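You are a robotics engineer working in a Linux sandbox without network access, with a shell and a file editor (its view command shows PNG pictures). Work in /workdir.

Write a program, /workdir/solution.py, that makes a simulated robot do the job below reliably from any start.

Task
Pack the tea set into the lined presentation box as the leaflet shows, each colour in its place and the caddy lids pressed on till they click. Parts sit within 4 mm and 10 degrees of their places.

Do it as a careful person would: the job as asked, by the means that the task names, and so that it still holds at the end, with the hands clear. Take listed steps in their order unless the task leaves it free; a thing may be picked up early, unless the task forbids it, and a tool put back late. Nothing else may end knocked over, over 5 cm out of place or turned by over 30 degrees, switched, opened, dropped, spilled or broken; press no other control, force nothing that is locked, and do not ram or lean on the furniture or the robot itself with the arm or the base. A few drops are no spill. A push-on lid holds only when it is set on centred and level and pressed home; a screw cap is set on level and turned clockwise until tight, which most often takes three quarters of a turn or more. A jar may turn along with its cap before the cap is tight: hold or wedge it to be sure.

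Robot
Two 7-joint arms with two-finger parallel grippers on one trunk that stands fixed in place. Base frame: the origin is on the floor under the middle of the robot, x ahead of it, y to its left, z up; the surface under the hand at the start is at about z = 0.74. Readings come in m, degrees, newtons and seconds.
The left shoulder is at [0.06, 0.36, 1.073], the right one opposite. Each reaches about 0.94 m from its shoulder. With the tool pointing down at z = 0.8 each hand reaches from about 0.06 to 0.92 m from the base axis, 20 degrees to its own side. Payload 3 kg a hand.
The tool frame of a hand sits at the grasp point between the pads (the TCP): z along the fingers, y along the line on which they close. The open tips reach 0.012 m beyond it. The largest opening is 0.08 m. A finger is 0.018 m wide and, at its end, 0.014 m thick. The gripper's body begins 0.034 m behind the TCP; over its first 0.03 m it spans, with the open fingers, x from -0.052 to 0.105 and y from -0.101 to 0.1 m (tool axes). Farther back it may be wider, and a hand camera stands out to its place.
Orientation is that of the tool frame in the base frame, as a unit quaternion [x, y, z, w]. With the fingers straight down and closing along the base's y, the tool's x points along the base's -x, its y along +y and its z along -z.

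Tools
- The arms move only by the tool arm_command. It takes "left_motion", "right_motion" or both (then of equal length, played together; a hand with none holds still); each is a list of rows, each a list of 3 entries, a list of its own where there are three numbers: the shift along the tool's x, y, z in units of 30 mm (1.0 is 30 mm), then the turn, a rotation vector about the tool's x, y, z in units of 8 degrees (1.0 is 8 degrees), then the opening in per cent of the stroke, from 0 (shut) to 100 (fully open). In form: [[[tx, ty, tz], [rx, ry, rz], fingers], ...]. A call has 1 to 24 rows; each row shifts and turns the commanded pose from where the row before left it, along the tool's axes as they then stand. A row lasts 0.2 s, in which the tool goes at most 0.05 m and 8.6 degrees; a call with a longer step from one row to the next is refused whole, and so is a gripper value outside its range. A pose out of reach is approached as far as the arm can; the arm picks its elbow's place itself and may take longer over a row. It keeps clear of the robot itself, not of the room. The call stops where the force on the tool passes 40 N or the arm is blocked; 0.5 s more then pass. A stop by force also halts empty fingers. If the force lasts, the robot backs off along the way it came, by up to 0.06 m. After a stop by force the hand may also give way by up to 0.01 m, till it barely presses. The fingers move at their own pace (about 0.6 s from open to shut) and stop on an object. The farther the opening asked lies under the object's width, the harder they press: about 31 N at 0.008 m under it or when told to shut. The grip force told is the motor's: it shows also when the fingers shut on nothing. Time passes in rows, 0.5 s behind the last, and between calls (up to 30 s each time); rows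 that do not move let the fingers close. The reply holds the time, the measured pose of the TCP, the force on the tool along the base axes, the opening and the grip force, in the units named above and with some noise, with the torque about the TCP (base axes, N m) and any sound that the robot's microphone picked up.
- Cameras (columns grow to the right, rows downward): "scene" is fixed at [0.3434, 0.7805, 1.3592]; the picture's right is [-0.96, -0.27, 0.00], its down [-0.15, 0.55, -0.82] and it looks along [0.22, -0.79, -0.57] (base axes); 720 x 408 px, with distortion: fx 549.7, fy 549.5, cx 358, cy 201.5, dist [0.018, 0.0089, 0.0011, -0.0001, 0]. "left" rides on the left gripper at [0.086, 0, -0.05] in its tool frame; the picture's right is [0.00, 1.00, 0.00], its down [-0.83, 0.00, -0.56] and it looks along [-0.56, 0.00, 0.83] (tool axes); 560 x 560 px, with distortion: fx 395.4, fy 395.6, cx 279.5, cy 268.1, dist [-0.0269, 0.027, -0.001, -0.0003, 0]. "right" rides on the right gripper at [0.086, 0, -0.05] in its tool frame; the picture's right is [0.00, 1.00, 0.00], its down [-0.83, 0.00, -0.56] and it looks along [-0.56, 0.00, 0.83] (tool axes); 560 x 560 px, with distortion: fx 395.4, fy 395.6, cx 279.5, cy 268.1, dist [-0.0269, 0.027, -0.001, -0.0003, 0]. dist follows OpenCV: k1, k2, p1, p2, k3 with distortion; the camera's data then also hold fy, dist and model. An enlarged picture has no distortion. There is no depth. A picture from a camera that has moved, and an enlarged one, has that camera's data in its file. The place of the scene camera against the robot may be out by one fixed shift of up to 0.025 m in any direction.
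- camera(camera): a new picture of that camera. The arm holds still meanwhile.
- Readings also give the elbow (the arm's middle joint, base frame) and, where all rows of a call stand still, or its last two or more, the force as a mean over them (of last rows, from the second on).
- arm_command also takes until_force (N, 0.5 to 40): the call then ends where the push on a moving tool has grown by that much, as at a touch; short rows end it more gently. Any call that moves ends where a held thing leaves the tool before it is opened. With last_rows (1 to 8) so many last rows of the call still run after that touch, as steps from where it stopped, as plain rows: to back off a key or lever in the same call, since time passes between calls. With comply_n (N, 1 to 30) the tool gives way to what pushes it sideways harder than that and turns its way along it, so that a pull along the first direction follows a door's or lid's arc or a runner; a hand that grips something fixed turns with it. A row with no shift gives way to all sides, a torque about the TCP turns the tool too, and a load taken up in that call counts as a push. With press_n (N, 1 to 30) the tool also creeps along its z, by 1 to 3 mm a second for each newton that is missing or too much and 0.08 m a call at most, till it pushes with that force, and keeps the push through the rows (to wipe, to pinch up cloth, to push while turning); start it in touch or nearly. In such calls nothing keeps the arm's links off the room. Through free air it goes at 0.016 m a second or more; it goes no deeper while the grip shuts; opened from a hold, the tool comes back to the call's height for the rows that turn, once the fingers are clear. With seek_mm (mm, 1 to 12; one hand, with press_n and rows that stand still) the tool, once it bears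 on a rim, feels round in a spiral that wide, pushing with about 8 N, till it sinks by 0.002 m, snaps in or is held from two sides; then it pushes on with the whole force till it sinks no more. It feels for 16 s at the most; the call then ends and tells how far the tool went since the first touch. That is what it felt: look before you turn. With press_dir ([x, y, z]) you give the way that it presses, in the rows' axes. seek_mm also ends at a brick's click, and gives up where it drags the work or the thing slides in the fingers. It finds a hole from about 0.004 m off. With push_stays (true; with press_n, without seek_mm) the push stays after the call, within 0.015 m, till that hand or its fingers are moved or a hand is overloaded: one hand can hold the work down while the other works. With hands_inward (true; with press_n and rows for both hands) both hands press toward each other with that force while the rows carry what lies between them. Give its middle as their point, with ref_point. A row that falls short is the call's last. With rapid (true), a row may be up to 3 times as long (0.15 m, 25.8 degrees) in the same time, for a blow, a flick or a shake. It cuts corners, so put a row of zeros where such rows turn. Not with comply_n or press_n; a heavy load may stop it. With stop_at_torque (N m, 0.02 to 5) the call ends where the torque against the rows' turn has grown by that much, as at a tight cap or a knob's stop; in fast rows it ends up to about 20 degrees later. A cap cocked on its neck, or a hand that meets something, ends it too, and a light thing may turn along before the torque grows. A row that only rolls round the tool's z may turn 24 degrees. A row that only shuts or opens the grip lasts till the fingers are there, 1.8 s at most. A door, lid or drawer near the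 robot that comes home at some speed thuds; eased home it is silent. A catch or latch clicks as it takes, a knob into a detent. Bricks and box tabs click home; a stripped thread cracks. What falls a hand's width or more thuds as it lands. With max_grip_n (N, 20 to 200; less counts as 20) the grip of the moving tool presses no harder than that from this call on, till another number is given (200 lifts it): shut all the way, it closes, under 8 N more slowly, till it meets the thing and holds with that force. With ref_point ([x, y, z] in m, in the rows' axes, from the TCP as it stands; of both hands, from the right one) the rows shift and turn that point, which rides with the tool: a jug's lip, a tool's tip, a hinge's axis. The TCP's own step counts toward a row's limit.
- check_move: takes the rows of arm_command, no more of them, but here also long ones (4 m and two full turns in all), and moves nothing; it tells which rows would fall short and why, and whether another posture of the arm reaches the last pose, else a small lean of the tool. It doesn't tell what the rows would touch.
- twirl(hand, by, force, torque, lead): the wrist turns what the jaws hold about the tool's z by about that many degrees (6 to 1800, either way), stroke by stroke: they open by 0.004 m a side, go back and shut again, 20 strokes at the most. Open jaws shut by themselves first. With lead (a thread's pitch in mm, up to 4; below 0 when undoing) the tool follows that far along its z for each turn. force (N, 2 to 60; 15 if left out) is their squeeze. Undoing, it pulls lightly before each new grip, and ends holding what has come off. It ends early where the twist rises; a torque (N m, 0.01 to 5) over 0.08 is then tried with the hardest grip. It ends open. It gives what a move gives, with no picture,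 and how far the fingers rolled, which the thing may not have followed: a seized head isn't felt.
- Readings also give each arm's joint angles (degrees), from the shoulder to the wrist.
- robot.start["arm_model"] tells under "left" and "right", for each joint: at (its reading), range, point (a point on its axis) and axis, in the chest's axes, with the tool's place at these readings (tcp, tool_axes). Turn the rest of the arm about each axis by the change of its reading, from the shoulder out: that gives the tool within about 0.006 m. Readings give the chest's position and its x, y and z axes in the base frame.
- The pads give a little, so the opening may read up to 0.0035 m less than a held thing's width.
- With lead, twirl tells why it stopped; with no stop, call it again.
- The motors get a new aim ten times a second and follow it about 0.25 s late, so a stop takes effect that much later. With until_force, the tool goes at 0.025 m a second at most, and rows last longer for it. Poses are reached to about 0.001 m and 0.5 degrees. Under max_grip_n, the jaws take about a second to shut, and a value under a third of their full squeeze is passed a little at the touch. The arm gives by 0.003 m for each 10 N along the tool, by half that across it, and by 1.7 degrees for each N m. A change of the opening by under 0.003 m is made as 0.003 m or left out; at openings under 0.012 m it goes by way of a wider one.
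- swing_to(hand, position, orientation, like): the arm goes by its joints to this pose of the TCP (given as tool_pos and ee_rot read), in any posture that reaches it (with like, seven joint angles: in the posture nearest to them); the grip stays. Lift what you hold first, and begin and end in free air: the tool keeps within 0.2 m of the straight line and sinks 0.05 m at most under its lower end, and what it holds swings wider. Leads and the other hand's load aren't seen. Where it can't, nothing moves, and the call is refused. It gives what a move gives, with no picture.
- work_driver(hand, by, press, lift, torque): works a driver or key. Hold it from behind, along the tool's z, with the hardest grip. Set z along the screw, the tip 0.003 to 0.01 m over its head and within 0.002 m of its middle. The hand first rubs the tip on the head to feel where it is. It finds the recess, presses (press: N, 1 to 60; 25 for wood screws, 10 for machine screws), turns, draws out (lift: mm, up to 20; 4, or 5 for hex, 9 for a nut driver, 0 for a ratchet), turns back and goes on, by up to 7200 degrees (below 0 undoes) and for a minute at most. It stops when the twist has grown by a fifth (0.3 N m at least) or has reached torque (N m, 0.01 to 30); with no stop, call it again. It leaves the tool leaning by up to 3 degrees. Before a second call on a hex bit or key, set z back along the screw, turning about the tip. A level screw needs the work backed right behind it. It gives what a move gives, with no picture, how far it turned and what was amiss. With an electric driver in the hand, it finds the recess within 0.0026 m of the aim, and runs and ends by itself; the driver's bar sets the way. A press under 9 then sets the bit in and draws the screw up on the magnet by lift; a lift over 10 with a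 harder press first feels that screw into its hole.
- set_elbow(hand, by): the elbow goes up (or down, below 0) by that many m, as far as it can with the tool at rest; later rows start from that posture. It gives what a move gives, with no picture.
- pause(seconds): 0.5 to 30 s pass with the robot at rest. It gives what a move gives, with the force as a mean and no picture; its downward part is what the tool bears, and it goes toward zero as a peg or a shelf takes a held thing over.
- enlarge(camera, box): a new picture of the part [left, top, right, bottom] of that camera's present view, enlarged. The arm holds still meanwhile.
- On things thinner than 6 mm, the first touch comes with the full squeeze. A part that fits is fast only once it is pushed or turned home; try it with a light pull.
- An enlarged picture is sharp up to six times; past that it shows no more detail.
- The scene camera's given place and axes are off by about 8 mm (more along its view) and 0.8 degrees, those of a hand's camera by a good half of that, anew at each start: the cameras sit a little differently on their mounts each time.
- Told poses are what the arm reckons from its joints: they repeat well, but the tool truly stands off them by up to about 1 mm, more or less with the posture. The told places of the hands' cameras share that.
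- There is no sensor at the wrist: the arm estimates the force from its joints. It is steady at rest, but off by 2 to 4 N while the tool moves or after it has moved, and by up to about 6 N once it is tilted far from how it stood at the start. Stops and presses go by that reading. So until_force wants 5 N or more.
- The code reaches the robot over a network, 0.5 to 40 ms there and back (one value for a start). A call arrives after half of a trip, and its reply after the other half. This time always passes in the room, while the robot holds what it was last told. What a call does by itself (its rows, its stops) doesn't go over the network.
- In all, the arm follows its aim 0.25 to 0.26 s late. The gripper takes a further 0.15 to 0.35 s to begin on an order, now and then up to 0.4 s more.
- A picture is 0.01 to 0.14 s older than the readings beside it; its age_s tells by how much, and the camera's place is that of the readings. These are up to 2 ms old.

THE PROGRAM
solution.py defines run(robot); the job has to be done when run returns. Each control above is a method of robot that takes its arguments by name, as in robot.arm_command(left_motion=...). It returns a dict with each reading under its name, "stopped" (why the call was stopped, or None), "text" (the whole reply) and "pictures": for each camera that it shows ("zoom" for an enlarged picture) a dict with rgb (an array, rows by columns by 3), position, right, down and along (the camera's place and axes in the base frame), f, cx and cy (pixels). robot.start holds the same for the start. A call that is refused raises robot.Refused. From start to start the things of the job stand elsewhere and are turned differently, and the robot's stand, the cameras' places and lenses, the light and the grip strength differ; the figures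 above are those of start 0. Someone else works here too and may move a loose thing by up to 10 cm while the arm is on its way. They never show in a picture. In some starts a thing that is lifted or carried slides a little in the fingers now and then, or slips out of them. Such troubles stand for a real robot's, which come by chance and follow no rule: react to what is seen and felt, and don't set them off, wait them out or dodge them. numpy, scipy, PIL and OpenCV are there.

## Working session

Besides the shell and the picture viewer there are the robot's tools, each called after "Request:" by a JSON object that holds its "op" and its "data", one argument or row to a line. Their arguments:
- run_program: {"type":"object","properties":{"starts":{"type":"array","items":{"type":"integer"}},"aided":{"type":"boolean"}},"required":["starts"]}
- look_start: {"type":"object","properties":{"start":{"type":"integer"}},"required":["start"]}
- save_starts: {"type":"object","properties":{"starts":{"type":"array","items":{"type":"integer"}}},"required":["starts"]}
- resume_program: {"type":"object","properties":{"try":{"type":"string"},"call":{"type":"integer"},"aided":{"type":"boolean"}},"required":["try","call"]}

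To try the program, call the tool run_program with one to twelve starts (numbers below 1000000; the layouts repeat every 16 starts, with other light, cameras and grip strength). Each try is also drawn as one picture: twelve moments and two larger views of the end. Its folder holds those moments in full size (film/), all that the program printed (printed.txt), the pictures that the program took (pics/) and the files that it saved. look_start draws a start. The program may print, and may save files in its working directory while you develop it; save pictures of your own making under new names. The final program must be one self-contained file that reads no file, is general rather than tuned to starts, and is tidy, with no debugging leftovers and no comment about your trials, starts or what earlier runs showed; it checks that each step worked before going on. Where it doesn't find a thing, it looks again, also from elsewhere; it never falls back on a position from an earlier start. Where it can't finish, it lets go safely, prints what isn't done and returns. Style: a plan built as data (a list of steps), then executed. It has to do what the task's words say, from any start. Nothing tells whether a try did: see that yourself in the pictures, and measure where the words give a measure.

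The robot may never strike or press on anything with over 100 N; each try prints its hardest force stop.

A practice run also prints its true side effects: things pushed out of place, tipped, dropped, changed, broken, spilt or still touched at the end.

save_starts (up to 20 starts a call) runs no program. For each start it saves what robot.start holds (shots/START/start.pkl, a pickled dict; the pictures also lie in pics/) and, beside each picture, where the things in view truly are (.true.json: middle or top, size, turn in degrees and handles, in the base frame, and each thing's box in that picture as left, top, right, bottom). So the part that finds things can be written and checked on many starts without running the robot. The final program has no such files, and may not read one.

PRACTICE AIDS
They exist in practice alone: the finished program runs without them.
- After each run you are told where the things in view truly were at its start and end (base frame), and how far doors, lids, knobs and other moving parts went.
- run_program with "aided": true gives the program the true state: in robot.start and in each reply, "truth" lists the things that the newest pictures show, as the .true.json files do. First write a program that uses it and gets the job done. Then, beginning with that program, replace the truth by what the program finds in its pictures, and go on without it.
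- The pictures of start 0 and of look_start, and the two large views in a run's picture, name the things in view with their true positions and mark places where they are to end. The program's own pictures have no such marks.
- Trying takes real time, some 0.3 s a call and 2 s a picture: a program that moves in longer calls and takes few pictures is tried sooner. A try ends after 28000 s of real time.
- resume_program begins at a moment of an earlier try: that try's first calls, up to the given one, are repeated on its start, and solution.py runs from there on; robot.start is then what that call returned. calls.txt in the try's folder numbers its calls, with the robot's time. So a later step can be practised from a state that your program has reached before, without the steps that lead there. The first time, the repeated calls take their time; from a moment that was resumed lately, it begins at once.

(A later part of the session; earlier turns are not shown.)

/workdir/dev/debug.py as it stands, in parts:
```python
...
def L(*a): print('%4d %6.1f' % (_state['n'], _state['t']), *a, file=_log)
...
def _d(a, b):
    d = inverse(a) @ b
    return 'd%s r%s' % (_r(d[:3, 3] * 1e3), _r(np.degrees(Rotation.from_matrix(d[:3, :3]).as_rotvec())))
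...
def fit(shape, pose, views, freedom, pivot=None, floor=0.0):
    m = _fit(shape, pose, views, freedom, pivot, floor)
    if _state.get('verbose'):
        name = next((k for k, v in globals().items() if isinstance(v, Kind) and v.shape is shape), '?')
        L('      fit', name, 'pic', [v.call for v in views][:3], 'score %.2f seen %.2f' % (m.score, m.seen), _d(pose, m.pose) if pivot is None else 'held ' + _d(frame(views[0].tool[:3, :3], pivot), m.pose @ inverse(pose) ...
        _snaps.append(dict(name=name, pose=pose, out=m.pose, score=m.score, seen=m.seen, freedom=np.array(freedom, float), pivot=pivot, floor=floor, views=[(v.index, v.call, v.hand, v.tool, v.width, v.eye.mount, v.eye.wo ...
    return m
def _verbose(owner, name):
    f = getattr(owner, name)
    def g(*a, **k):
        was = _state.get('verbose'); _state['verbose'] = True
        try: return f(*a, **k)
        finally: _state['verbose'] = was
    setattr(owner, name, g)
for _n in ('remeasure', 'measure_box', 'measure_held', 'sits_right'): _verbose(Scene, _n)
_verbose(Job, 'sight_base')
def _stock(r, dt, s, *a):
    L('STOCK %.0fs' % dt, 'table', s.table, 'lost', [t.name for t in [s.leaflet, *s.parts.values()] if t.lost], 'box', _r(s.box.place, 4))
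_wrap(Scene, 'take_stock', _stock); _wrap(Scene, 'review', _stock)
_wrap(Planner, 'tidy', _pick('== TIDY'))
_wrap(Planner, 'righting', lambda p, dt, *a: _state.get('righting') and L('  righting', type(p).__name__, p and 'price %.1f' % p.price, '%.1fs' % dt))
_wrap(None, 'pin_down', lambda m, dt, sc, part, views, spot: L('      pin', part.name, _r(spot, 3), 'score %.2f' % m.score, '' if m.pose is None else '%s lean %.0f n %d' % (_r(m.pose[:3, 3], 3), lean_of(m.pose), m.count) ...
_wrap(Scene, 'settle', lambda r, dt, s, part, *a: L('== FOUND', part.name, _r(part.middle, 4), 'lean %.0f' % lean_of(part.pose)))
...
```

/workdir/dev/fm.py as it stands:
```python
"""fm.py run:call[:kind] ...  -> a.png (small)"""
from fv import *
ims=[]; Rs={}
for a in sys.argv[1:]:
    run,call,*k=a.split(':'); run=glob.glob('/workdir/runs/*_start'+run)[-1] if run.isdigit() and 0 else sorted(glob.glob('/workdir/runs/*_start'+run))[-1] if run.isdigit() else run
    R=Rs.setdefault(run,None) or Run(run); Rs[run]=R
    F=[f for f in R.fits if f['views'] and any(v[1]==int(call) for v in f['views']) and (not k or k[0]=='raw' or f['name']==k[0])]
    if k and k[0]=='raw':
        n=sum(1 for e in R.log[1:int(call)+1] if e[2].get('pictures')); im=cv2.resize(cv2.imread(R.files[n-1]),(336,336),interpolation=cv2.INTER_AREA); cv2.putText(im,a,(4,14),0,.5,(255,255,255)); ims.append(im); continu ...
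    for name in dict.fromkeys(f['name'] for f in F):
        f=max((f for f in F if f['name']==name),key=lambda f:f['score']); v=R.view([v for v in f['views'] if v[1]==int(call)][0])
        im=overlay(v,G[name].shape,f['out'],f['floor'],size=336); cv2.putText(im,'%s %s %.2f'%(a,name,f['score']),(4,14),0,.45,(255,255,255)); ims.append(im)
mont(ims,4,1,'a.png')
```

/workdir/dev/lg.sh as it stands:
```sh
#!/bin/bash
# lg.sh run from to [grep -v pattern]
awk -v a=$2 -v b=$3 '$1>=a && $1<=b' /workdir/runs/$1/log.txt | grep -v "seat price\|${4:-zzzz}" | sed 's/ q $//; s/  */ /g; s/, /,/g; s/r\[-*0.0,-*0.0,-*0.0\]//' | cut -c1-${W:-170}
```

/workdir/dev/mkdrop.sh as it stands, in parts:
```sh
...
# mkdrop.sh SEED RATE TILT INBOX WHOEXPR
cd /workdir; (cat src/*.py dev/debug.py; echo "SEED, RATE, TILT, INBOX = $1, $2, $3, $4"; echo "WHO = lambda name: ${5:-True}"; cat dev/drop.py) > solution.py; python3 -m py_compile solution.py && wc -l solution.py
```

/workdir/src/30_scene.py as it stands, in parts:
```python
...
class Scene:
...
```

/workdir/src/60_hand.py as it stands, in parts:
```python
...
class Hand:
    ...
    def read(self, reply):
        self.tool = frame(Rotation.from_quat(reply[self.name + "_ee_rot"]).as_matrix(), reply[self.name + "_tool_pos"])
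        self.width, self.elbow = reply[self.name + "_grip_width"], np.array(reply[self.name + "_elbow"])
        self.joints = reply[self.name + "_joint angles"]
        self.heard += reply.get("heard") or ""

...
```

```bash
cd /workdir && dev/lg.sh 029_start1 220 228 "fit" | cut -c1-120; dev/lg.sh 029_start1 282 303 | cut -c1-130; grep -c . runs/029_start1/log.txt; dev/lg.sh 029_start1 228 283 "fit\| move" | cut -c1-120 | head -40
```

```text
 220 495.0 r feel n10 z 21.2 err [0.2,-0.4,0.7] 0.1deg w 64.0 F [-0.1,-1.1,0.0]
 221 496.4 r move n1 z 21.2 err [-0.2,0.2,0.0] 0.6deg w 44.1 F [-0.3,-1.1,-1.5]
 222 497.9 r move n5 z 51.0 err [-0.2,-0.2,-0.2] 0.0deg w 44.1 F [0.1,-1.5,-0.8]
 222 497.9 @@ TILT
 223 501.5 r move n15 z 200.9 err [-0.2,-0.2,0.9] 0.0deg w 44.1 F [-0.2,-0.6,-1.0] q [13.0,4.0,-9.0,135.0,0.0,41.0,23.0]
 225 508.7 r move n31 z 196.2 err [-1.0,-0.1,1.2] 0.3deg w 44.1 F [-0.4,-4.6,1.6] q [44.0,64.0,0.0,48.0,-59.0,61.0,-83.0
 226 510.4 TEXT heard: thud
 226 510.4 @@ DROP green lid
 227 511.8 !! TROUBLE the green lid slipped out of the fingers
 227 511.8 >> find
 282 658.6 r move n8 z 186.9 err [-0.2,-0.2,0.1] 0.4deg w 80.0 F [-0.4,-0.1,0.2]
 283 658.6 pin green lid [0.758,-0.087,0.791] score 0.88 [0.756,-0.086,0.785] lean 6 n 68 4.5s
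 283 658.6 == FOUND green lid [0.7551,-0.0858,0.7932] lean 6
 283 658.6 == TIDY green lid right direct price 0.4 [0.754,-0.086,0.805] [-44.0,4.0,4.0] open 64.2 0.0s
 284 664.7 r move n5 z 135.2 err [-0.2,0.4,0.1] 0.3deg w 64.0 F [-0.1,-1.1,0.1]
 285 664.7 fit CADDY_LID pic [285] score 0.86 seen 1.00 d[1.1,0.0,0.1] 
 285 664.7 final green lid right direct price 0.0 [0.753,-0.085,0.805] [-44.0,4.0,4.0] open 64.2 0.1s
 286 667.3 r feel n10 z 90.5 err [0.7,-0.3,-0.6] 0.3deg w 64.0 F [-0.7,-0.3,0.8]
 287 669.8 r feel n10 z 65.1 err [-0.5,-0.4,0.0] 0.3deg w 64.0 F [1.3,-0.5,-0.1]
 288 671.5 r move n1 z 65.2 err [-0.1,0.3,0.1] 0.4deg w 44.9 F [0.8,-0.3,-0.6]
 289 673.0 r move n5 z 95.0 err [-0.1,0.0,-0.2] 0.0deg w 44.9 F [-0.3,-0.6,-2.3]
 290 675.0 r move n7 z 108.5 err [0.2,-0.2,-0.2] 0.2deg w 44.9 F [0.5,-1.1,-0.1]
 291 675.0 fit CADDY_LID pic [291] score 0.59 seen 0.69 held d[1.5,-0.7,1.3] 
 291 675.0 fit CADDY_LID pic [291] score 0.58 seen 0.71 held d[1.2,-0.6,-1.4] r[0.0,-0.7,0.0]
 291 675.0 fit CADDY_LID pic [291] score 0.50 seen 0.69 held d[-2.4,-0.5,-2.9] r[0.0,-0.1,-0.0]
 291 675.0 fit CADDY_LID pic [291] score 0.36 seen 0.78 held d[-0.6,-0.6,0.5] r[-0.0,-1.2,-0.0]
 291 675.0 fit CADDY_LID pic [291] score 0.44 seen 0.87 held d[0.3,-1.3,1.4] r[-0.0,1.5,0.0]
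 291 675.0 fit CADDY_LID pic [291] score 0.54 seen 0.96 held d[1.5,-1.7,2.7] r[-0.0,1.5,-0.0]
 291 675.0 fit CADDY_LID pic [291] score 0.61 seen 0.97 held d[1.3,-1.7,0.4] r[0.0,0.6,0.0]
 291 675.0 fit CADDY_LID pic [291] score 0.27 seen 0.69 held d[0.6,0.1,1.7] 
 291 675.0 fit CADDY_LID pic [291] score 0.29 seen 0.69 held d[0.3,0.3,1.6] r[-0.0,0.4,0.0]
 291 675.0 fit CADDY_LID pic [291] score 0.58 seen 0.74 held d[0.3,-1.6,3.0] r[0.0,1.6,0.0]
 291 675.0 fit CADDY_LID pic [291] score 0.64 seen 0.71 held d[0.9,-0.5,1.0] r[0.0,0.9,-0.0]
 291 675.0 fit CADDY_LID pic [291] score 0.56 seen 0.69 held d[-0.8,-0.8,0.4] r[0.0,-0.1,0.0]
 291 675.0 fit CADDY_LID pic [291] score 0.55 seen 0.66 held d[-0.2,-0.8,-1.3] r[0.0,-1.0,-0.0]
 291 675.0 fit CADDY_LID pic [291] score 0.72 seen 0.62 held d[-2.1,0.6,-4.3] r[0.0,1.1,0.0]
 291 675.0 fit CADDY_LID pic [291] score 0.34 seen 0.72 held d[-0.1,0.3,0.1] r[0.0,-0.2,0.0]
 291 675.0 fit CADDY_LID pic [291] score 0.41 seen 0.75 held d[1.6,0.8,2.6] r[0.0,-0.3,-0.0]
 291 675.0 fit CADDY_LID pic [291] score 0.50 seen 0.75 held d[0.6,-1.2,2.5] r[-0.0,1.6,-0.0]
 291 675.0 fit CADDY_LID pic [291] score 0.53 seen 0.76 held d[-1.1,-0.9,1.8] r[0.0,1.1,-0.0]
 291 675.0 fit CADDY_LID pic [291] score 0.58 seen 0.74 held d[0.7,-1.6,-0.6] 
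 291 675.0 fit CADDY_LID pic [291] score 0.60 seen 0.71 held d[-0.0,-0.7,-2.3] r[0.0,0.2,0.0]
 291 675.0 fit CADDY_LID pic [291] score 0.57 seen 0.69 held d[-1.3,-0.8,-3.0] r[0.0,-1.2,0.0]
 291 675.0 fit CADDY_LID pic [291] score 0.39 seen 0.71 held d[-1.6,-1.1,-2.9] r[-0.0,-1.4,-0.0]
 291 675.0 fit CADDY_LID pic [291] score 0.40 seen 0.81 held d[1.3,0.3,2.3] r[-0.0,0.8,0.0]
 291 675.0 fit CADDY_LID pic [291] score 0.46 seen 0.83 held d[2.3,0.7,2.7] r[0.0,1.1,0.0]
 291 675.0 fit CADDY_LID pic [291] score 0.47 seen 0.80 held d[0.8,0.6,1.5] r[-0.0,0.7,0.0]
 291 675.0 fit CADDY_LID pic [291] score 0.52 seen 0.76 held d[-0.8,-0.7,-0.0] r[0.0,-0.2,0.0]
 291 675.0 fit CADDY_LID pic [291] score 0.53 seen 0.76 held d[-1.4,-0.8,-1.6] r[-0.0,0.1,-0.0]
 291 675.0 fit CADDY_LID pic [291] score 0.57 seen 0.74 held d[-1.4,-0.8,-2.9] r[-0.0,-1.3,0.0]
 291 675.0 fit CADDY_LID pic [291] score 0.43 seen 0.75 held d[-1.9,0.4,-3.0] r[-0.0,-1.3,-0.0]
 291 675.0 fit CADDY_LID pic [291] score 0.37 seen 0.76 held d[-2.2,-1.2,-0.0] r[-0.0,-1.3,-0.0]
 291 675.0 fit CADDY_LID pic [291] score 0.55 seen 0.87 held d[2.4,-0.5,2.9] r[-0.0,0.9,0.0]
 291 675.0 fit CADDY_LID pic [291] score 0.47 seen 0.82 held d[0.0,-0.1,0.9] r[-0.0,0.9,-0.0]
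 291 675.0 fit CADDY_LID pic [291] score 0.50 seen 0.83 held d[0.4,-0.0,0.7] r[0.0,-0.8,-0.0]
 291 675.0 fit CADDY_LID pic [291] score 0.47 seen 0.86 held d[1.0,0.4,0.6] r[-0.0,-0.4,-0.0]
 291 675.0 fit CADDY_LID pic [291] score 0.49 seen 0.76 held d[-2.5,0.7,-2.7] r[-0.0,-0.7,-0.0]
 291 675.0 fit CADDY_LID pic [291] score 0.45 seen 0.85 held d[2.3,-0.9,0.7] r[-0.0,0.8,0.0]
 291 675.0 fit CADDY_LID pic [291] score 0.54 seen 0.92 held d[0.7,-1.4,2.2] r[0.0,2.0,-0.0]
 291 675.0 fit CADDY_LID pic [291] score 0.64 seen 0.93 held d[0.8,-1.4,2.1] r[-0.0,0.7,-0.0]
 291 675.0 fit CADDY_LID pic [291] score 0.57 seen 0.94 held d[0.4,-1.2,2.4] r[0.0,0.5,-0.0]
 291 675.0 fit CADDY_LID pic [291] score 0.53 seen 0.90 held d[1.7,-0.8,0.3] r[0.0,-0.7,0.0]
 291 675.0 fit CADDY_LID pic [291] score 0.52 seen 0.93 held d[1.5,-0.5,0.3] r[-0.0,-1.3,-0.0]
 291 675.0 fit CADDY_LID pic [291] score 0.52 seen 0.94 held d[-0.3,-0.9,2.7] r[0.0,-1.0,-0.0]
 291 675.0 fit CADDY_LID pic [291] score 0.56 seen 0.97 held d[0.1,-0.4,2.6] r[0.0,-1.4,0.0]
 291 675.0 fit CADDY_LID pic [291] score 0.43 seen 0.89 held d[0.2,0.0,0.4] r[-0.0,0.1,-0.0]
 291 675.0 fit CADDY_LID pic [291] score 0.46 seen 0.94 held d[-2.0,-1.4,2.7] r[-0.0,1.7,0.0]
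 291 675.0 fit CADDY_LID pic [291] score 0.57 seen 0.93 held d[-1.0,-1.5,0.4] r[0.0,1.7,-0.0]
 291 675.0 fit CADDY_LID pic [291] score 0.63 seen 0.93 held d[0.6,-1.3,-1.5] r[-0.0,0.1,-0.0]
 291 675.0 fit CADDY_LID pic [291] score 0.63 seen 0.94 held d[0.1,-1.3,-0.7] r[0.0,-0.7,0.0]
 291 675.0 fit CADDY_LID pic [291] score 0.54 seen 0.96 held d[-0.5,-1.2,-0.7] r[-0.0,-0.4,-0.0]
 291 675.0 fit CADDY_LID pic [291] score 0.59 seen 0.96 held d[-0.9,-1.0,-0.6] r[0.0,-0.2,0.0]
 291 675.0 fit CADDY_LID pic [291] score 0.54 seen 0.98 held d[-1.4,-0.9,0.0] r[0.0,-0.3,0.0]
 291 675.0 fit CADDY_LID pic [291] score 0.56 seen 0.98 held d[-1.2,-0.8,0.5] r[0.0,-1.6,-0.0]
 291 675.0 fit CADDY_LID pic [291] score 0.31 seen 0.68 held d[-1.1,-0.3,-0.6] r[0.0,0.4,-0.0]
 291 675.0 fit CADDY_LID pic [291] score 0.40 seen 0.68 held d[-0.1,1.6,-1.8] r[0.0,0.2,-0.0]
 291 675.0 fit CADDY_LID pic [291] score 0.44 seen 0.66 held d[0.2,1.0,-2.0] r[-0.0,-0.6,-0.0]
 291 675.0 fit CADDY_LID pic [291] score 0.56 seen 0.71 held d[1.5,-0.9,2.4] r[0.0,1.5,0.0]
 291 675.0 fit CADDY_LID pic [291] score 0.59 seen 0.69 held d[1.5,-0.7,1.3] 
 291 675.0 fit CADDY_LID pic [291] score 0.70 seen 0.65 held d[-2.8,0.7,0.1] r[0.0,3.1,0.0]
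 291 675.0 fit CADDY_LID pic [291] score 0.71 seen 0.65 held d[-0.9,0.6,-1.7] r[-0.0,0.6,0.0]
 291 675.0 fit CADDY_LID pic [291] score 0.75 seen 0.63 held d[0.6,0.6,-3.0] r[0.0,-2.4,-0.0]
 291 675.0 fit CADDY_LID pic [291] score 0.61 seen 0.66 held d[-0.8,0.4,-1.0] r[-0.0,-2.1,-0.0]
 291 675.0 fit CADDY_LID pic [291] score 0.40 seen 0.74 held d[1.8,-0.1,2.6] r[-0.0,0.7,-0.0]
 291 675.0 fit CADDY_LID pic [291] score 0.54 seen 0.76 held d[2.7,-0.9,1.8] r[-0.0,1.1,0.0]
 291 675.0 fit CADDY_LID pic [291] score 0.61 seen 0.74 held d[-0.4,-1.4,1.1] r[0.0,1.7,-0.0]
 291 675.0 fit CADDY_LID pic [291] score 0.50 seen 0.73 held d[1.3,-1.0,-1.1] r[0.0,0.5,-0.0]
 291 675.0 fit CADDY_LID pic [291] score 0.58 seen 0.71 held d[1.2,-0.6,-2.3] r[0.0,-1.0,-0.0]
 291 675.0 fit CADDY_LID pic [291] score 0.51 seen 0.67 held d[-2.2,-0.3,-2.4] r[-0.0,-0.8,-0.0]
 291 675.0 fit CADDY_LID pic [291] score 0.36 seen 0.73 held d[-0.6,-1.1,0.3] r[0.0,-0.4,0.0]
 291 675.0 fit CADDY_LID pic [291] score 0.40 seen 0.78 held d[1.9,0.5,2.4] r[-0.0,0.4,0.0]
 291 675.0 fit CADDY_LID pic [291] score 0.48 seen 0.80 held d[2.6,0.4,2.5] r[0.0,1.7,0.0]
 291 675.0 fit CADDY_LID pic [291] score 0.51 seen 0.76 held d[-0.5,0.2,1.1] r[-0.0,1.6,-0.0]
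 291 675.0 fit CADDY_LID pic [291] score 0.53 seen 0.75 held d[0.6,-0.1,-0.4] r[-0.0,-0.1,-0.0]
 291 675.0 fit CADDY_LID pic [291] score 0.47 seen 0.74 held d[-0.4,-0.1,-1.4] r[0.0,-0.8,-0.0]
 291 675.0 fit CADDY_LID pic [291] score 0.52 seen 0.73 held d[-1.1,-1.4,-3.0] r[-0.0,-1.3,0.0]
 291 675.0 fit CADDY_LID pic [291] score 0.46 seen 0.74 held d[-1.5,-0.3,-2.8] r[0.0,-2.1,0.0]
 291 675.0 fit CADDY_LID pic [291] score 0.39 seen 0.82 held d[1.5,-0.8,2.2] r[0.0,2.0,-0.0]
 291 675.0 fit CADDY_LID pic [291] score 0.45 seen 0.82 held d[-1.0,-1.3,1.9] r[0.0,1.6,0.0]
 291 675.0 fit CADDY_LID pic [291] score 0.49 seen 0.85 held d[2.6,-0.4,1.6] r[0.0,-0.1,0.0]
 291 675.0 fit CADDY_LID pic [291] score 0.45 seen 0.80 held d[0.2,0.6,0.7] r[0.0,0.3,-0.0]
 291 675.0 fit CADDY_LID pic [291] score 0.48 seen 0.76 held d[-1.1,0.2,-2.0] r[0.0,0.4,-0.0]
 291 675.0 fit CADDY_LID pic [291] score 0.47 seen 0.76 held d[-1.8,0.5,-2.7] r[-0.0,-0.9,0.0]
 291 675.0 fit CADDY_LID pic [291] score 0.44 seen 0.76 held d[-1.4,0.9,-3.3] r[-0.0,-1.2,0.0]
 291 675.0 fit CADDY_LID pic [291] score 0.39 seen 0.82 held d[-1.1,-0.3,0.4] r[-0.0,-1.2,0.0]
 291 675.0 fit CADDY_LID pic [291] score 0.44 seen 0.87 held d[0.3,-1.3,1.4] r[-0.0,1.5,0.0]
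 291 675.0 fit CADDY_LID pic [291] score 0.47 seen 0.88 held d[0.1,-1.4,1.3] r[0.0,0.4,0.0]
 291 675.0 fit CADDY_LID pic [291] score 0.47 seen 0.89 held d[-0.1,-1.3,1.4] r[-0.0,-0.1,-0.0]
 291 675.0 fit CADDY_LID pic [291] score 0.54 seen 0.86 held d[-1.5,-1.3,0.0] r[-0.0,0.3,-0.0]
 291 675.0 fit CADDY_LID pic [291] score 0.51 seen 0.83 held d[-1.8,-1.4,-0.9] r[-0.0,-1.4,-0.0]
 291 675.0 fit CADDY_LID pic [291] score 0.47 seen 0.97 held d[1.8,-0.1,3.0] r[0.0,1.4,0.0]
 291 675.0 fit CADDY_LID pic [291] score 0.51 seen 0.94 held d[1.1,-1.3,2.9] r[0.0,2.4,-0.0]
 291 675.0 fit CADDY_LID pic [291] score 0.56 seen 0.94 held d[2.3,-1.0,1.4] r[-0.0,1.0,-0.0]
 291 675.0 fit CADDY_LID pic [291] score 0.63 seen 0.96 held d[2.0,-1.7,1.2] r[0.0,1.9,-0.0]
 291 675.0 fit CADDY_LID pic [291] score 0.48 seen 0.94 held d[-1.6,-0.7,0.7] r[-0.0,-0.5,-0.0]
 291 675.0 fit CADDY_LID pic [291] score 0.55 seen 0.96 held d[2.0,-1.4,0.5] r[0.0,1.0,-0.0]
 291 675.0 fit CADDY_LID pic [291] score 0.55 seen 0.98 held d[0.7,-1.2,1.6] r[0.0,2.3,0.0]
 291 675.0 fit CADDY_LID pic [291] score 0.59 seen 0.98 held d[1.7,-0.9,0.8] r[0.0,1.5,0.0]
 291 675.0 fit CADDY_LID pic [291] score 0.61 seen 0.98 held d[1.2,-1.0,2.3] r[-0.0,-0.4,0.0]
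 291 675.0 fit CADDY_LID pic [291] score 0.30 seen 0.69 held d[1.9,0.0,0.3] r[0.0,0.1,-0.0]
 291 675.0 fit CADDY_LID pic [291] score 0.32 seen 0.69 held d[1.5,0.0,0.3] r[-0.0,0.3,0.0]
 291 675.0 fit CADDY_LID pic [291] score 0.36 seen 0.69 held d[1.6,1.2,0.8] r[0.0,0.4,-0.0]
 291 675.0 fit CADDY_LID pic [291] score 0.31 seen 0.68 held d[0.2,1.5,1.4] r[-0.0,1.1,0.0]
 291 675.0 fit CADDY_LID pic [291] score 0.50 seen 0.69 held d[1.0,-0.5,2.6] r[0.0,1.6,0.0]
 291 675.0 fit CADDY_LID pic [291] score 0.67 seen 0.67 held d[0.4,0.8,0.6] r[-0.0,2.1,0.0]
 291 675.0 fit CADDY_LID pic [291] score 0.69 seen 0.65 held d[1.6,0.5,-0.3] r[0.0,-0.7,0.0]
 291 675.0 fit CADDY_LID pic [291] score 0.67 seen 0.65 held d[3.3,0.6,-1.6] r[-0.0,-3.3,0.0]
 291 675.0 fit CADDY_LID pic [291] score 0.61 seen 0.68 held d[1.5,0.5,0.9] r[-0.0,-2.0,-0.0]
 291 675.0 fit CADDY_LID pic [291] score 0.31 seen 0.72 held d[-1.2,1.3,-0.6] r[-0.0,0.5,-0.0]
 291 675.0 fit CADDY_LID pic [291] score 0.30 seen 0.74 held d[-0.7,1.0,-1.1] r[-0.0,1.0,-0.0]
 291 675.0 fit CADDY_LID pic [291] score 0.56 seen 0.74 held d[2.9,-1.3,1.6] r[0.0,1.3,-0.0]
 291 675.0 fit CADDY_LID pic [291] score 0.57 seen 0.73 held d[2.9,-1.4,0.3] 
 291 675.0 fit CADDY_LID pic [291] score 0.52 seen 0.69 held d[-0.8,-0.7,-0.3] r[-0.0,1.1,0.0]
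 291 675.0 fit CADDY_LID pic [291] score 0.69 seen 0.69 held d[-1.9,-0.4,-1.1] r[0.0,0.5,-0.0]
 291 675.0 fit CADDY_LID pic [291] score 0.68 seen 0.67 held d[-0.2,-0.2,-2.5] r[0.0,-2.1,-0.0]
 291 675.0 fit CADDY_LID pic [291] score 0.60 seen 0.67 held d[0.6,0.7,-2.8] r[0.0,-0.8,0.0]
 291 675.0 fit CADDY_LID pic [291] score 0.60 seen 0.68 held d[-0.7,0.6,-0.8] r[0.0,-1.0,0.0]
 291 675.0 fit CADDY_LID pic [291] score 0.50 seen 0.76 held d[3.0,0.1,1.5] r[0.0,1.5,0.0]
 291 675.0 fit CADDY_LID pic [291] score 0.47 seen 0.76 held d[1.5,-0.7,0.6] r[0.0,0.7,0.0]
 291 675.0 fit CADDY_LID pic [291] score 0.46 seen 0.76 held d[0.5,-0.6,-0.6] r[-0.0,0.5,-0.0]
 291 675.0 fit CADDY_LID pic [291] score 0.47 seen 0.73 held d[2.3,-1.2,-2.3] r[0.0,-1.8,0.0]
 291 675.0 fit CADDY_LID pic [291] score 0.48 seen 0.71 held d[-0.5,0.1,-3.1] r[0.0,-1.0,-0.0]
 291 675.0 fit CADDY_LID pic [291] score 0.37 seen 0.74 held d[-2.1,-1.1,-2.4] r[0.0,-2.4,-0.0]
 291 675.0 fit CADDY_LID pic [291] score 0.46 seen 0.83 held d[0.6,-0.6,3.6] r[-0.0,0.9,-0.0]
 291 675.0 fit CADDY_LID pic [291] score 0.43 seen 0.79 held d[-1.6,-0.3,2.3] r[0.0,1.9,0.0]
 291 675.0 fit CADDY_LID pic [291] score 0.43 seen 0.82 held d[1.3,0.8,2.1] r[0.0,1.1,0.0]
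 291 675.0 fit CADDY_LID pic [291] score 0.47 seen 0.79 held d[-0.3,-0.1,-0.5] r[0.0,0.4,0.0]
 291 675.0 fit CADDY_LID pic [291] score 0.42 seen 0.78 held d[0.9,-0.5,-2.2] r[0.0,-0.8,-0.0]
 291 675.0 fit CADDY_LID pic [291] score 0.47 seen 0.78 held d[-0.3,-0.2,-3.2] r[0.0,-1.2,-0.0]
 291 675.0 fit CADDY_LID pic [291] score 0.41 seen 0.86 held d[0.4,0.0,2.8] r[-0.0,1.0,0.0]
 291 675.0 fit CADDY_LID pic [291] score 0.45 seen 0.79 held d[-0.0,-0.0,1.1] r[0.0,0.5,-0.0]
 291 675.0 fit CADDY_LID pic [291] score 0.47 seen 0.85 held d[-1.2,0.1,1.9] r[-0.0,1.6,-0.0]
 291 675.0 fit CADDY_LID pic [291] score 0.50 seen 0.83 held d[-0.0,-0.4,0.6] r[0.0,-0.1,0.0]
 291 675.0 fit CADDY_LID pic [291] score 0.51 seen 0.85 held d[-0.9,-0.6,1.7] r[0.0,1.0,-0.0]
 291 675.0 fit CADDY_LID pic [291] score 0.50 seen 0.81 held d[-2.1,-0.6,0.5] r[0.0,0.6,0.0]
 291 675.0 fit CADDY_LID pic [291] score 0.41 seen 0.81 held d[-1.0,-0.5,-3.0] r[-0.0,-1.4,-0.0]
 291 675.0 fit CADDY_LID pic [291] score 0.42 seen 0.93 held d[0.9,0.2,2.1] r[0.0,1.3,-0.0]
 291 675.0 fit CADDY_LID pic [291] score 0.42 seen 0.96 held d[1.2,-0.2,1.9] r[0.0,1.2,-0.0]
 291 675.0 fit CADDY_LID pic [291] score 0.48 seen 0.96 held d[0.7,-0.3,2.4] r[-0.0,1.4,-0.0]
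 291 675.0 fit CADDY_LID pic [291] score 0.47 seen 0.94 held d[1.6,-0.6,1.0] r[-0.0,0.3,-0.0]
 291 675.0 fit CADDY_LID pic [291] score 0.47 seen 0.96 held d[1.2,-0.5,1.2] 
 291 675.0 fit CADDY_LID pic [291] score 0.57 seen 0.89 held d[-1.5,-0.1,0.1] r[0.0,1.0,-0.0]
 291 675.0 fit CADDY_LID pic [291] score 0.56 seen 0.86 held d[-1.7,-0.3,-0.6] r[0.0,-0.6,-0.0]
 291 675.0 fit CADDY_LID pic [291] score 0.43 seen 0.89 held d[-1.8,-0.1,-0.1] r[0.0,-0.4,-0.0]
 291 675.0 fit CADDY pic [291] score 0.38 seen 0.68 d[-2.0,-1.4,-1.3] 
 292 681.0 r move n19 z 244.0 err [0.4,-0.5,0.5] 0.4deg w 44.9 F [0.6,-1.0,0.6] q [31.0,58.0,10.0,41.0,-20.0,98.0,-37.0]
< truncated lines 167-201 >
...-2.7,-0.0]
 303 698.8 fit CADDY_LID pic [303] score 0.51 seen 0.66 held d[-1.4,0.7,-1.0] r[0.0,-2.4,0.0]
 303 698.8 fit CADDY_LID pic [303] score 0.40 seen 0.69 held d[-0.3,-0.3,0.0] r[0.0,-1.1,0.0]
 303 698.8 fit CADDY_LID pic [303] score 0.44 seen 0.69 held d[0.6,-0.8,1.1] r[-0.0,-0.6,-0.0]
 303 698.8 fit CADDY_LID pic [303] score 0.50 seen 0.74 held d[0.2,-1.0,0.6] r[-0.0,0.5,0.0]
 303 698.8 fit CADDY_LID pic [303] score 0.61 seen 0.71 held d[0.0,-0.6,-0.6] r[0.0,-0.2,0.0]
 303 698.8 fit CADDY_LID pic [303] score 0.56 seen 0.71 held d[-0.8,-1.2,-1.7] 
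 303 698.8 fit CADDY_LID pic [303] score 0.47 seen 0.69 held d[-0.5,-1.1,-2.6] r[0.0,-2.1,0.0]
 303 698.8 fit CADDY_LID pic [303] score 0.42 seen 0.77 held d[2.7,0.8,3.5] r[-0.0,0.5,0.0]
 303 698.8 fit CADDY_LID pic [303] score 0.45 seen 0.79 held d[0.7,0.6,2.9] r[-0.0,0.7,-0.0]
 303 698.8 fit CADDY_LID pic [303] score 0.45 seen 0.74 held d[0.6,0.5,1.0] r[0.0,0.5,0.0]
 303 698.8 fit CADDY_LID pic [303] score 0.40 seen 0.72 held d[0.5,1.0,0.4] r[-0.0,-2.5,0.0]
 303 698.8 fit CADDY_LID pic [303] score 0.43 seen 0.69 held d[-1.0,-0.3,-1.4] r[0.0,-1.2,0.0]
 303 698.8 fit CADDY_LID pic [303] score 0.51 seen 0.75 held d[-0.3,-1.3,-1.9] r[0.0,0.2,-0.0]
 303 698.8 fit CADDY_LID pic [303] score 0.52 seen 0.71 held d[-2.1,-1.8,-2.5] r[0.0,-0.4,0.0]
 303 698.8 fit CADDY_LID pic [303] score 0.38 seen 0.78 held d[1.2,-0.1,1.9] r[-0.0,0.5,-0.0]
 303 698.8 fit CADDY_LID pic [303] score 0.43 seen 0.82 held d[1.4,0.6,1.8] r[-0.0,1.7,-0.0]
 303 698.8 fit CADDY_LID pic [303] score 0.44 seen 0.82 held d[2.1,0.5,0.8] r[-0.0,-0.7,0.0]
 303 698.8 fit CADDY_LID pic [303] score 0.47 seen 0.78 held d[-0.4,0.3,0.1] 
 303 698.8 fit CADDY_LID pic [303] score 0.43 seen 0.74 held d[-0.5,0.5,-1.6] r[0.0,-0.6,-0.0]
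 303 698.8 fit CADDY_LID pic [303] score 0.38 seen 0.81 held d[-0.3,0.6,1.6] r[0.0,-0.1,-0.0]
 303 698.8 fit CADDY_LID pic [303] score 0.41 seen 0.81 held d[0.7,0.8,1.9] r[-0.0,-0.7,0.0]
 303 698.8 fit CADDY_LID pic [303] score 0.55 seen 0.86 held d[2.8,-1.2,0.9] r[0.0,0.1,-0.0]
 303 698.8 fit CADDY_LID pic [303] score 0.56 seen 0.87 held d[2.0,-1.2,2.3] r[0.0,-0.1,0.0]
 303 698.8 fit CADDY_LID pic [303] score 0.54 seen 0.88 held d[2.5,-1.0,2.1] r[0.0,-2.2,-0.0]
 303 698.8 fit CADDY_LID pic [303] score 0.51 seen 0.82 held d[0.3,-0.3,-0.6] r[-0.0,0.1,0.0]
 303 698.8 fit CADDY_LID pic [303] score 0.51 seen 0.91 held d[2.8,-1.2,1.4] r[-0.0,-0.5,0.0]
 303 698.8 fit CADDY_LID pic [303] score 0.46 seen 0.88 held d[-1.2,-0.3,2.4] r[-0.0,1.2,-0.0]
 303 698.8 fit CADDY_LID pic [303] score 0.47 seen 0.88 held d[0.7,0.1,0.6] r[-0.0,-1.3,-0.0]
 303 698.8 fit CADDY_LID pic [303] score 0.38 seen 0.91 held d[1.0,0.4,1.4] r[0.0,-0.9,-0.0]
 303 698.8 fit CADDY_LID pic [303] score 0.42 seen 0.95 held d[1.3,0.6,2.7] r[-0.0,1.8,-0.0]
 303 698.8 fit CADDY_LID pic [303] score 0.58 seen 0.92 held d[-0.2,-1.5,0.7] r[-0.0,1.9,-0.0]
 303 698.8 fit CADDY_LID pic [303] score 0.61 seen 0.90 held d[0.9,-1.4,0.2] r[0.0,-0.8,-0.0]
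 303 698.8 fit CADDY_LID pic [303] score 0.52 seen 0.91 held d[1.2,-1.1,-0.1] r[0.0,-1.3,-0.0]
 303 698.8 fit CADDY_LID pic [303] score 0.50 seen 0.93 held d[0.2,-0.9,0.8] r[-0.0,0.1,0.0]
 303 698.8 fit CADDY_LID pic [303] score 0.56 seen 0.97 held d[-0.5,-0.8,2.0] r[0.0,-0.3,0.0]
 303 698.8 fit CADDY_LID pic [303] score 0.55 seen 0.98 held d[-0.4,-0.9,2.7] r[0.0,-1.4,0.0]
 303 698.8 fit CADDY_LID pic [303] score 0.46 seen 0.98 held d[0.7,-0.1,2.1] r[-0.0,1.0,0.0]
 303 698.8 fit CADDY_LID pic [303] score 0.52 seen 1.00 held d[1.8,0.2,1.9] r[0.0,-0.1,0.0]
 303 698.8 fit CADDY_LID pic [303] score 0.42 seen 0.95 held d[-0.2,0.1,0.5] r[0.0,1.0,0.0]
 303 698.8 fit CADDY_LID pic [303] score 0.47 seen 0.64 held d[-0.3,0.7,0.2] r[0.0,-0.3,0.0]
 303 698.8 fit CADDY_LID pic [303] score 0.53 seen 0.63 held d[0.3,0.8,-1.2] r[0.0,0.3,-0.0]
 303 698.8 fit CADDY_LID pic [303] score 0.51 seen 0.65 held d[-0.4,0.5,-0.2] r[-0.0,0.4,-0.0]
 303 698.8 fit CADDY_LID pic [303] score 0.74 seen 0.63 held d[-1.0,0.8,1.2] r[-0.0,3.2,-0.0]
 303 698.8 fit CADDY_LID pic [303] score 0.72 seen 0.63 held d[0.6,0.5,-0.1] r[0.0,0.3,-0.0]
 303 698.8 fit CADDY_LID pic [303] score 0.79 seen 0.65 held d[1.9,0.3,-1.3] r[0.0,-3.5,0.0]
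 303 698.8 fit CADDY_LID pic [303] score 0.50 seen 0.67 held d[0.6,0.4,1.3] r[0.0,-2.2,-0.0]
 303 698.8 fit CADDY_LID pic [303] score 0.39 seen 0.67 held d[2.0,0.8,1.4] r[0.0,-1.9,-0.0]
 303 698.8 fit CADDY_LID pic [303] score 0.40 seen 0.68 held d[-0.8,0.1,-2.2] r[0.0,1.4,-0.0]
 303 698.8 fit CADDY_LID pic [303] score 0.53 seen 0.72 held d[1.4,-1.1,1.7] r[-0.0,1.1,-0.0]
 303 698.8 fit CADDY_LID pic [303] score 0.57 seen 0.71 held d[0.9,-0.9,0.9] 
 303 698.8 fit CADDY_LID pic [303] score 0.48 seen 0.69 held d[1.0,-1.0,-0.2] r[0.0,-0.9,0.0]
 303 698.8 fit CADDY_LID pic [303] score 0.73 seen 0.66 held d[-2.3,0.9,-1.7] r[-0.0,1.8,0.0]
 303 698.8 fit CADDY_LID pic [303] score 0.77 seen 0.64 held d[-0.0,0.7,-3.5] r[0.0,-0.7,0.0]
 303 698.8 fit CADDY_LID pic [303] score 0.63 seen 0.68 held d[-0.7,0.4,-2.0] r[0.0,-1.7,0.0]
 303 698.8 fit CADDY_LID pic [303] score 0.60 seen 0.68 held d[-0.9,0.2,-0.9] r[0.0,-2.7,-0.0]
 303 698.8 fit CADDY_LID pic [303] score 0.40 seen 0.69 held d[-0.1,0.1,1.2] r[-0.0,2.2,0.0]
 303 698.8 fit CADDY_LID pic [303] score 0.42 seen 0.69 held d[1.2,0.1,0.4] r[-0.0,-2.0,0.0]
 303 698.8 fit CADDY_LID pic [303] score 0.53 seen 0.71 held d[-0.1,-1.0,-1.4] r[-0.0,0.8,0.0]
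 303 698.8 fit CADDY_LID pic [303] score 0.58 seen 0.71 held d[0.7,-1.0,-2.7] r[0.0,-0.6,0.0]
 303 698.8 fit CADDY_LID pic [303] score 0.50 seen 0.69 held d[-2.5,-0.5,-2.5] r[0.0,-1.2,0.0]
 303 698.8 fit CADDY_LID pic [303] score 0.28 seen 0.69 held d[-0.7,-1.1,-3.6] r[0.0,-2.1,-0.0]
 303 698.8 fit CADDY_LID pic [303] score 0.44 seen 0.79 held d[2.2,-0.4,2.7] r[-0.0,0.3,0.0]
 303 698.8 fit CADDY_LID pic [303] score 0.46 seen 0.79 held d[1.8,-0.2,1.4] r[-0.0,-0.3,-0.0]
 303 698.8 fit CADDY_LID pic [303] score 0.45 seen 0.76 held d[0.9,0.0,0.0] r[0.0,-0.5,0.0]
 303 698.8 fit CADDY_LID pic [303] score 0.42 seen 0.70 held d[-1.9,0.1,-1.2] r[0.0,1.4,0.0]
 303 698.8 fit CADDY_LID pic [303] score 0.42 seen 0.69 held d[-0.5,0.1,-1.9] r[0.0,-2.9,-0.0]
 303 698.8 fit CADDY_LID pic [303] score 0.53 seen 0.76 held d[-0.7,-0.6,-2.5] r[0.0,-1.4,-0.0]
 303 698.8 fit CADDY_LID pic [303] score 0.44 seen 0.74 held d[-1.5,-0.4,-3.2] r[0.0,-2.3,-0.0]
 303 698.8 fit CADDY_LID pic [303] score 0.43 seen 0.87 held d[1.2,-1.1,2.5] r[-0.0,1.8,0.0]
 303 698.8 fit CADDY_LID pic [303] score 0.44 seen 0.84 held d[0.6,-1.3,2.1] 
 303 698.8 fit CADDY_LID pic [303] score 0.49 seen 0.80 held d[-0.8,-1.4,1.1] r[-0.0,-0.2,0.0]
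 303 698.8 fit CADDY_LID pic [303] score 0.53 seen 0.78 held d[-1.2,-1.3,0.4] r[0.0,-1.9,0.0]
 303 698.8 fit CADDY_LID pic [303] score 0.43 seen 0.75 held d[-1.1,-0.7,-1.8] r[0.0,-1.4,0.0]
 303 698.8 fit CADDY_LID pic [303] score 0.44 seen 0.83 held d[1.4,-0.1,0.4] r[-0.0,-0.1,-0.0]
 303 698.8 fit CADDY_LID pic [303] score 0.42 seen 0.87 held d[1.9,0.1,1.6] r[0.0,0.8,-0.0]
 303 698.8 fit CADDY_LID pic [303] score 0.59 seen 0.94 held d[2.7,-1.3,2.3] r[-0.0,1.4,0.0]
 303 698.8 fit CADDY_LID pic [303] score 0.43 seen 0.91 held d[-0.1,-1.6,1.1] r[-0.0,1.7,-0.0]
 303 698.8 fit CADDY_LID pic [303] score 0.47 seen 0.87 held d[0.7,-1.6,-0.1] 
 303 698.8 fit CADDY_LID pic [303] score 0.51 seen 0.85 held d[0.4,-1.4,-1.0] r[0.0,-1.1,-0.0]
 303 698.8 fit CADDY_LID pic [303] score 0.48 seen 0.82 held d[-0.4,-1.2,-2.0] r[-0.0,-1.9,0.0]
 303 698.8 fit CADDY_LID pic [303] score 0.42 seen 0.91 held d[-0.2,-1.2,0.8] r[-0.0,0.4,-0.0]
 303 698.8 fit CADDY_LID pic [303] score 0.42 seen 0.94 held d[0.7,-0.7,1.2] r[-0.0,1.9,-0.0]
 303 698.8 fit CADDY_LID pic [303] score 0.43 seen 0.94 held d[1.7,-0.5,1.3] r[-0.0,0.6,0.0]
 303 698.8 fit CADDY_LID pic [303] score 0.43 seen 0.97 held d[2.5,-0.3,1.8] r[-0.0,0.7,-0.0]
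 303 698.8 fit CADDY_LID pic [303] score 0.46 seen 0.65 held d[2.7,0.8,1.3] r[0.0,-1.1,0.0]
 303 698.8 fit CADDY_LID pic [303] score 0.44 seen 0.65 held d[1.7,0.5,1.5] r[-0.0,0.7,-0.0]
 303 698.8 fit CADDY_LID pic [303] score 0.47 seen 0.66 held d[1.9,0.1,1.3] r[0.0,0.5,-0.0]
 303 698.8 fit CADDY_LID pic [303] score 0.72 seen 0.66 held d[1.6,0.9,2.4] r[-0.0,1.8,0.0]
 303 698.8 fit CADDY_LID pic [303] score 0.76 seen 0.64 held d[3.8,0.7,0.7] r[0.0,-0.7,-0.0]
 303 698.8 fit CADDY_LID pic [303] score 0.63 seen 0.66 held d[3.3,0.4,1.9] r[0.0,-2.1,-0.0]
 303 698.8 fit CADDY_LID pic [303] score 0.40 seen 0.69 held d[0.1,0.0,-0.8] r[-0.0,-1.0,0.0]
 303 698.8 fit CADDY_LID pic [303] score 0.42 seen 0.72 held d[-3.1,-0.1,-2.8] r[0.0,-0.3,0.0]
 303 698.8 fit CADDY_LID pic [303] score 0.36 seen 0.73 held d[-1.1,-0.1,-0.4] r[-0.0,0.1,-0.0]
 303 698.8 fit CADDY_LID pic [303] score 0.54 seen 0.68 held d[0.6,1.6,-0.8] r[0.0,-1.0,0.0]
 303 698.8 fit CADDY_LID pic [303] score 0.52 seen 0.71 held d[0.6,-0.6,2.2] r[-0.0,2.0,0.0]
 303 698.8 fit CADDY_LID pic [303] score 0.65 seen 0.67 held d[-1.1,0.7,0.7] r[-0.0,3.1,0.0]
 303 698.8 fit CADDY_LID pic [303] score 0.68 seen 0.67 held d[0.1,0.5,-0.1] r[-0.0,0.4,-0.0]
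 303 698.8 fit CADDY_LID pic [303] score 0.72 seen 0.66 held d[2.3,0.7,-1.7] r[0.0,-2.2,-0.0]
 303 698.8 fit CADDY_LID pic [303] score 0.62 seen 0.68 held d[1.5,0.6,0.1] r[0.0,-1.4,0.0]
 303 698.8 fit CADDY_LID pic [303] score 0.57 seen 0.68 held d[1.2,0.2,1.4] r[0.0,-1.7,0.0]
 303 698.8 fit CADDY_LID pic [303] score 0.41 seen 0.69 held d[1.9,0.3,2.0] r[0.0,-1.8,0.0]
 303 698.8 fit CADDY_LID pic [303] score 0.42 seen 0.69 held d[3.3,0.1,2.3] r[0.0,-2.8,0.0]
 303 698.8 fit CADDY_LID pic [303] score 0.44 seen 0.73 held d[1.2,-1.3,0.4] r[-0.0,0.2,-0.0]
 303 698.8 fit CADDY_LID pic [303] score 0.50 seen 0.71 held d[0.0,-0.6,-1.1] r[-0.0,1.1,0.0]
 303 698.8 fit CADDY_LID pic [303] score 0.61 seen 0.69 held d[-2.2,0.4,-2.3] r[-0.0,2.0,-0.0]
 303 698.8 fit CADDY_LID pic [303] score 0.62 seen 0.67 held d[-0.5,0.6,-3.4] r[0.0,-0.6,0.0]
 303 698.8 fit CADDY_LID pic [303] score 0.55 seen 0.65 held d[-0.1,-0.4,-3.1] r[0.0,-3.0,-0.0]
 303 698.8 fit CADDY_LID pic [303] score 0.61 seen 0.69 held d[-0.9,0.6,-1.3] 
 303 698.8 fit CADDY_LID pic [303] score 0.56 seen 0.70 held d[-0.7,0.2,-0.4] r[-0.0,-1.5,-0.0]
 303 698.8 fit CADDY_LID pic [303] score 0.47 seen 0.72 held d[-0.4,1.3,1.1] r[0.0,0.4,0.0]
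 303 698.8 fit CADDY_LID pic [303] score 0.43 seen 0.70 held d[1.4,0.0,0.5] r[-0.0,-2.4,-0.0]
 303 698.8 fit CADDY_LID pic [303] score 0.42 seen 0.76 held d[0.7,-1.1,-2.5] r[-0.0,-0.7,0.0]
 303 698.8 fit CADDY_LID pic [303] score 0.46 seen 0.74 held d[0.4,-0.9,-2.3] r[0.0,-1.8,-0.0]
 303 698.8 fit CADDY_LID pic [303] score 0.37 seen 0.74 held d[-2.1,-0.4,-1.9] r[0.0,-2.6,0.0]
 303 698.8 fit CADDY_LID pic [303] score 0.46 seen 0.84 held d[2.0,-0.8,3.2] r[0.0,0.8,0.0]
 303 698.8 fit CADDY_LID pic [303] score 0.51 seen 0.80 held d[1.6,-1.3,1.4] r[-0.0,1.2,-0.0]
 303 698.8 fit CADDY_LID pic [303] score 0.43 seen 0.79 held d[-0.8,-0.6,1.4] r[0.0,0.4,0.0]
 303 698.8 fit CADDY_LID pic [303] score 0.42 seen 0.77 held d[1.2,-1.1,-0.5] r[0.0,-1.5,0.0]
 303 698.8 fit CADDY_LID pic [303] score 0.56 seen 0.72 held d[-2.2,-0.7,-1.0] r[-0.0,-0.7,-0.0]
 303 698.8 fit CADDY_LID pic [303] score 0.44 seen 0.75 held d[-1.0,-1.1,-0.5] r[0.0,-0.7,0.0]
 303 698.8 fit CADDY_LID pic [303] score 0.41 seen 0.81 held d[-1.9,1.2,-2.7] r[0.0,-1.9,-0.0]
 303 698.8 fit CADDY_LID pic [303] score 0.44 seen 0.93 held d[2.1,-1.7,2.1] r[-0.0,2.2,-0.0]
 303 698.8 fit CADDY_LID pic [303] score 0.47 seen 0.88 held d[1.9,-1.6,1.1] r[-0.0,1.3,0.0]
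 303 698.8 fit CADDY_LID pic [303] score 0.52 seen 0.83 held d[-0.7,-0.4,0.6] r[-0.0,1.1,0.0]
 303 698.8 fit CADDY_LID pic [303] score 0.49 seen 0.83 held d[-0.5,-0.1,0.2] r[0.0,-1.4,-0.0]
 303 698.8 fit CADDY_LID pic [303] score 0.46 seen 0.79 held d[-1.5,-0.4,-1.3] r[-0.0,-0.7,-0.0]
 303 698.8 fit CADDY_LID pic [303] score 0.48 seen 0.88 held d[0.6,-1.5,0.4] r[-0.0,1.5,0.0]
 303 698.8 fit CADDY_LID pic [303] score 0.40 seen 0.88 held d[1.7,-1.2,0.6] r[-0.0,0.3,-0.0]
 303 698.8 fit CADDY_LID pic [303] score 0.39 seen 0.94 held d[2.9,-0.9,2.8] r[-0.0,2.6,0.0]
1641
 235 529.9 STOCK 0s table 0.74 lost ['green lid'] box [0.692,0.0441,0.74]
 235 529.9 pin green lid [0.762,0.075,0.765] score 0.00 2.5s
 235 529.9 pin green lid [0.762,0.039,0.765] score 0.00 2.5s
 235 529.9 pin green lid [0.758,-0.025,0.765] score 0.00 3.2s
 235 529.9 pin green lid [0.758,-0.061,0.765] score 0.00 3.3s
 235 529.9 pin green lid [0.75,0.107,0.765] score 0.00 3.3s
 235 529.9 pin green lid [0.73,0.063,0.765] score 0.00 3.3s
 235 529.9 pin green lid [0.794,0.063,0.765] score 0.00 3.2s
 235 529.9 pin green lid [0.746,0.007,0.765] score 0.00 3.1s
 235 529.9 pin green lid [0.734,-0.085,0.765] score 0.00 2.1s
 235 529.9 pin green lid [0.782,-0.085,0.765] score 0.00 1.7s
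 235 529.9 pin green lid [0.79,-0.045,0.765] score 0.00 2.2s
 235 529.9 pin green lid [0.782,-0.001,0.765] score 0.00 2.8s
 235 529.9 pin green lid [0.726,-0.037,0.765] score 0.00 2.9s
 235 529.9 pin green lid [0.786,0.099,0.765] score 0.00 2.9s
 235 529.9 pin green lid [0.546,0.091,0.765] score 0.00 0.0s
 249 580.4 TEXT left hand out of reach,approached as far as the arm can: row 1
 274 613.0 STOCK 2s table 0.74 lost ['green lid'] box [0.6918,0.0445,0.7402]
 274 613.0 pin green lid [0.76,0.072,0.765] score 0.58 [0.754,0.071,0.781] lean 40 n 67 3.0s
 274 613.0 pin green lid [0.76,-0.012,0.765] score 0.57 [0.757,-0.023,0.801] lean 135 n 115 2.9s
 274 613.0 pin green lid [0.748,0.104,0.765] score 0.58 [0.736,0.071,0.792] lean 116 n 123 3.3s
 274 613.0 pin green lid [0.78,0.044,0.765] score 0.00 3.7s
 274 613.0 pin green lid [0.74,0.044,0.765] score 0.62 [0.755,0.071,0.781] lean 40 n 78 4.1s
 274 613.0 pin green lid [0.784,0.096,0.765] score 0.55 [0.775,0.073,0.771] lean 45 n 81 3.9s
 274 613.0 pin green lid [0.724,0.076,0.765] score 0.00 4.0s
 274 613.0 pin green lid [0.464,0.184,0.765] score 0.00 3.8s
 274 613.0 pin green lid [0.932,-0.172,0.765] score 0.62 [0.928,-0.164,0.744] lean 13 n 248 3.7s
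 274 613.0 pin green lid [0.792,-0.024,0.765] score 0.57 [0.757,-0.023,0.803] lean 133 n 122 4.1s
 274 613.0 pin green lid [0.748,-0.044,0.765] score 0.61 [0.761,-0.023,0.803] lean 123 n 115 3.2s
 274 613.0 pin green lid [0.792,0.012,0.765] score 0.00 2.8s
 274 613.0 pin green lid [0.804,0.068,0.765] score 0.62 [0.763,0.069,0.785] lean 66 n 67 3.2s
 274 613.0 pin green lid [0.728,0.0,0.765] score 0.67 [0.761,-0.023,0.803] lean 124 n 109 3.5s
 274 613.0 pin green lid [0.524,0.088,0.765] score 0.63 [0.524,0.088,0.767] lean 154 n 158 3.0s
 274 613.0 pin green lid [0.78,-0.056,0.765] score 0.93 [0.761,-0.09,0.783] lean 27 n 70 2.4s
 274 613.0 pin green lid [0.9,-0.16,0.765] score 0.61 [0.929,-0.164,0.743] lean 8 n 254 2.8s
 283 658.6 pin green lid [0.758,-0.087,0.791] score 0.88 [0.756,-0.086,0.785] lean 6 n 68 4.5s
 283 658.6 == FOUND green lid [0.7551,-0.0858,0.7932] lean 6
 283 658.6 == TIDY green lid right direct price 0.4 [0.754,-0.086,0.805] [-44.0,4.0,4.0] open 64.2 0.0s
```

```bash
cd /workdir && python3 - <<'E'
s=open('dev/debug.py').read()
s=s.replace("""        L('      fit', name, 'pic',""","""        if _state.get('quiet') is None or (_state.__setitem__('quiet', _state['quiet'] + 1) or _state['quiet'] == 1): L('      fit', name, 'pic',""")
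s=s.replace("_verbose(Job, 'sight_base')","""_verbose(Job, 'sight_base')
_mh = Scene.measure_held
def _mh1(s, thing, view, hold):
    _state['quiet'] = 0; r = _mh(s, thing, view, hold); n = _state.pop('quiet')
    if n > 1: L('      fit held of', n, None if r is None else _d(hold, r))
    return r
Scene.measure_held = _mh1""")
open('dev/debug.py','w').write(s)
E
cd dev; python3 fm.py 029_start1:230:raw 029_start1:232:raw 029_start1:277:raw 029_start1:279:raw 029_start1:281:raw 029_start1:283:raw 029_start1:285:raw 029_start1:291:raw 2>&1 | tail -3
```

```text
(no output)
```

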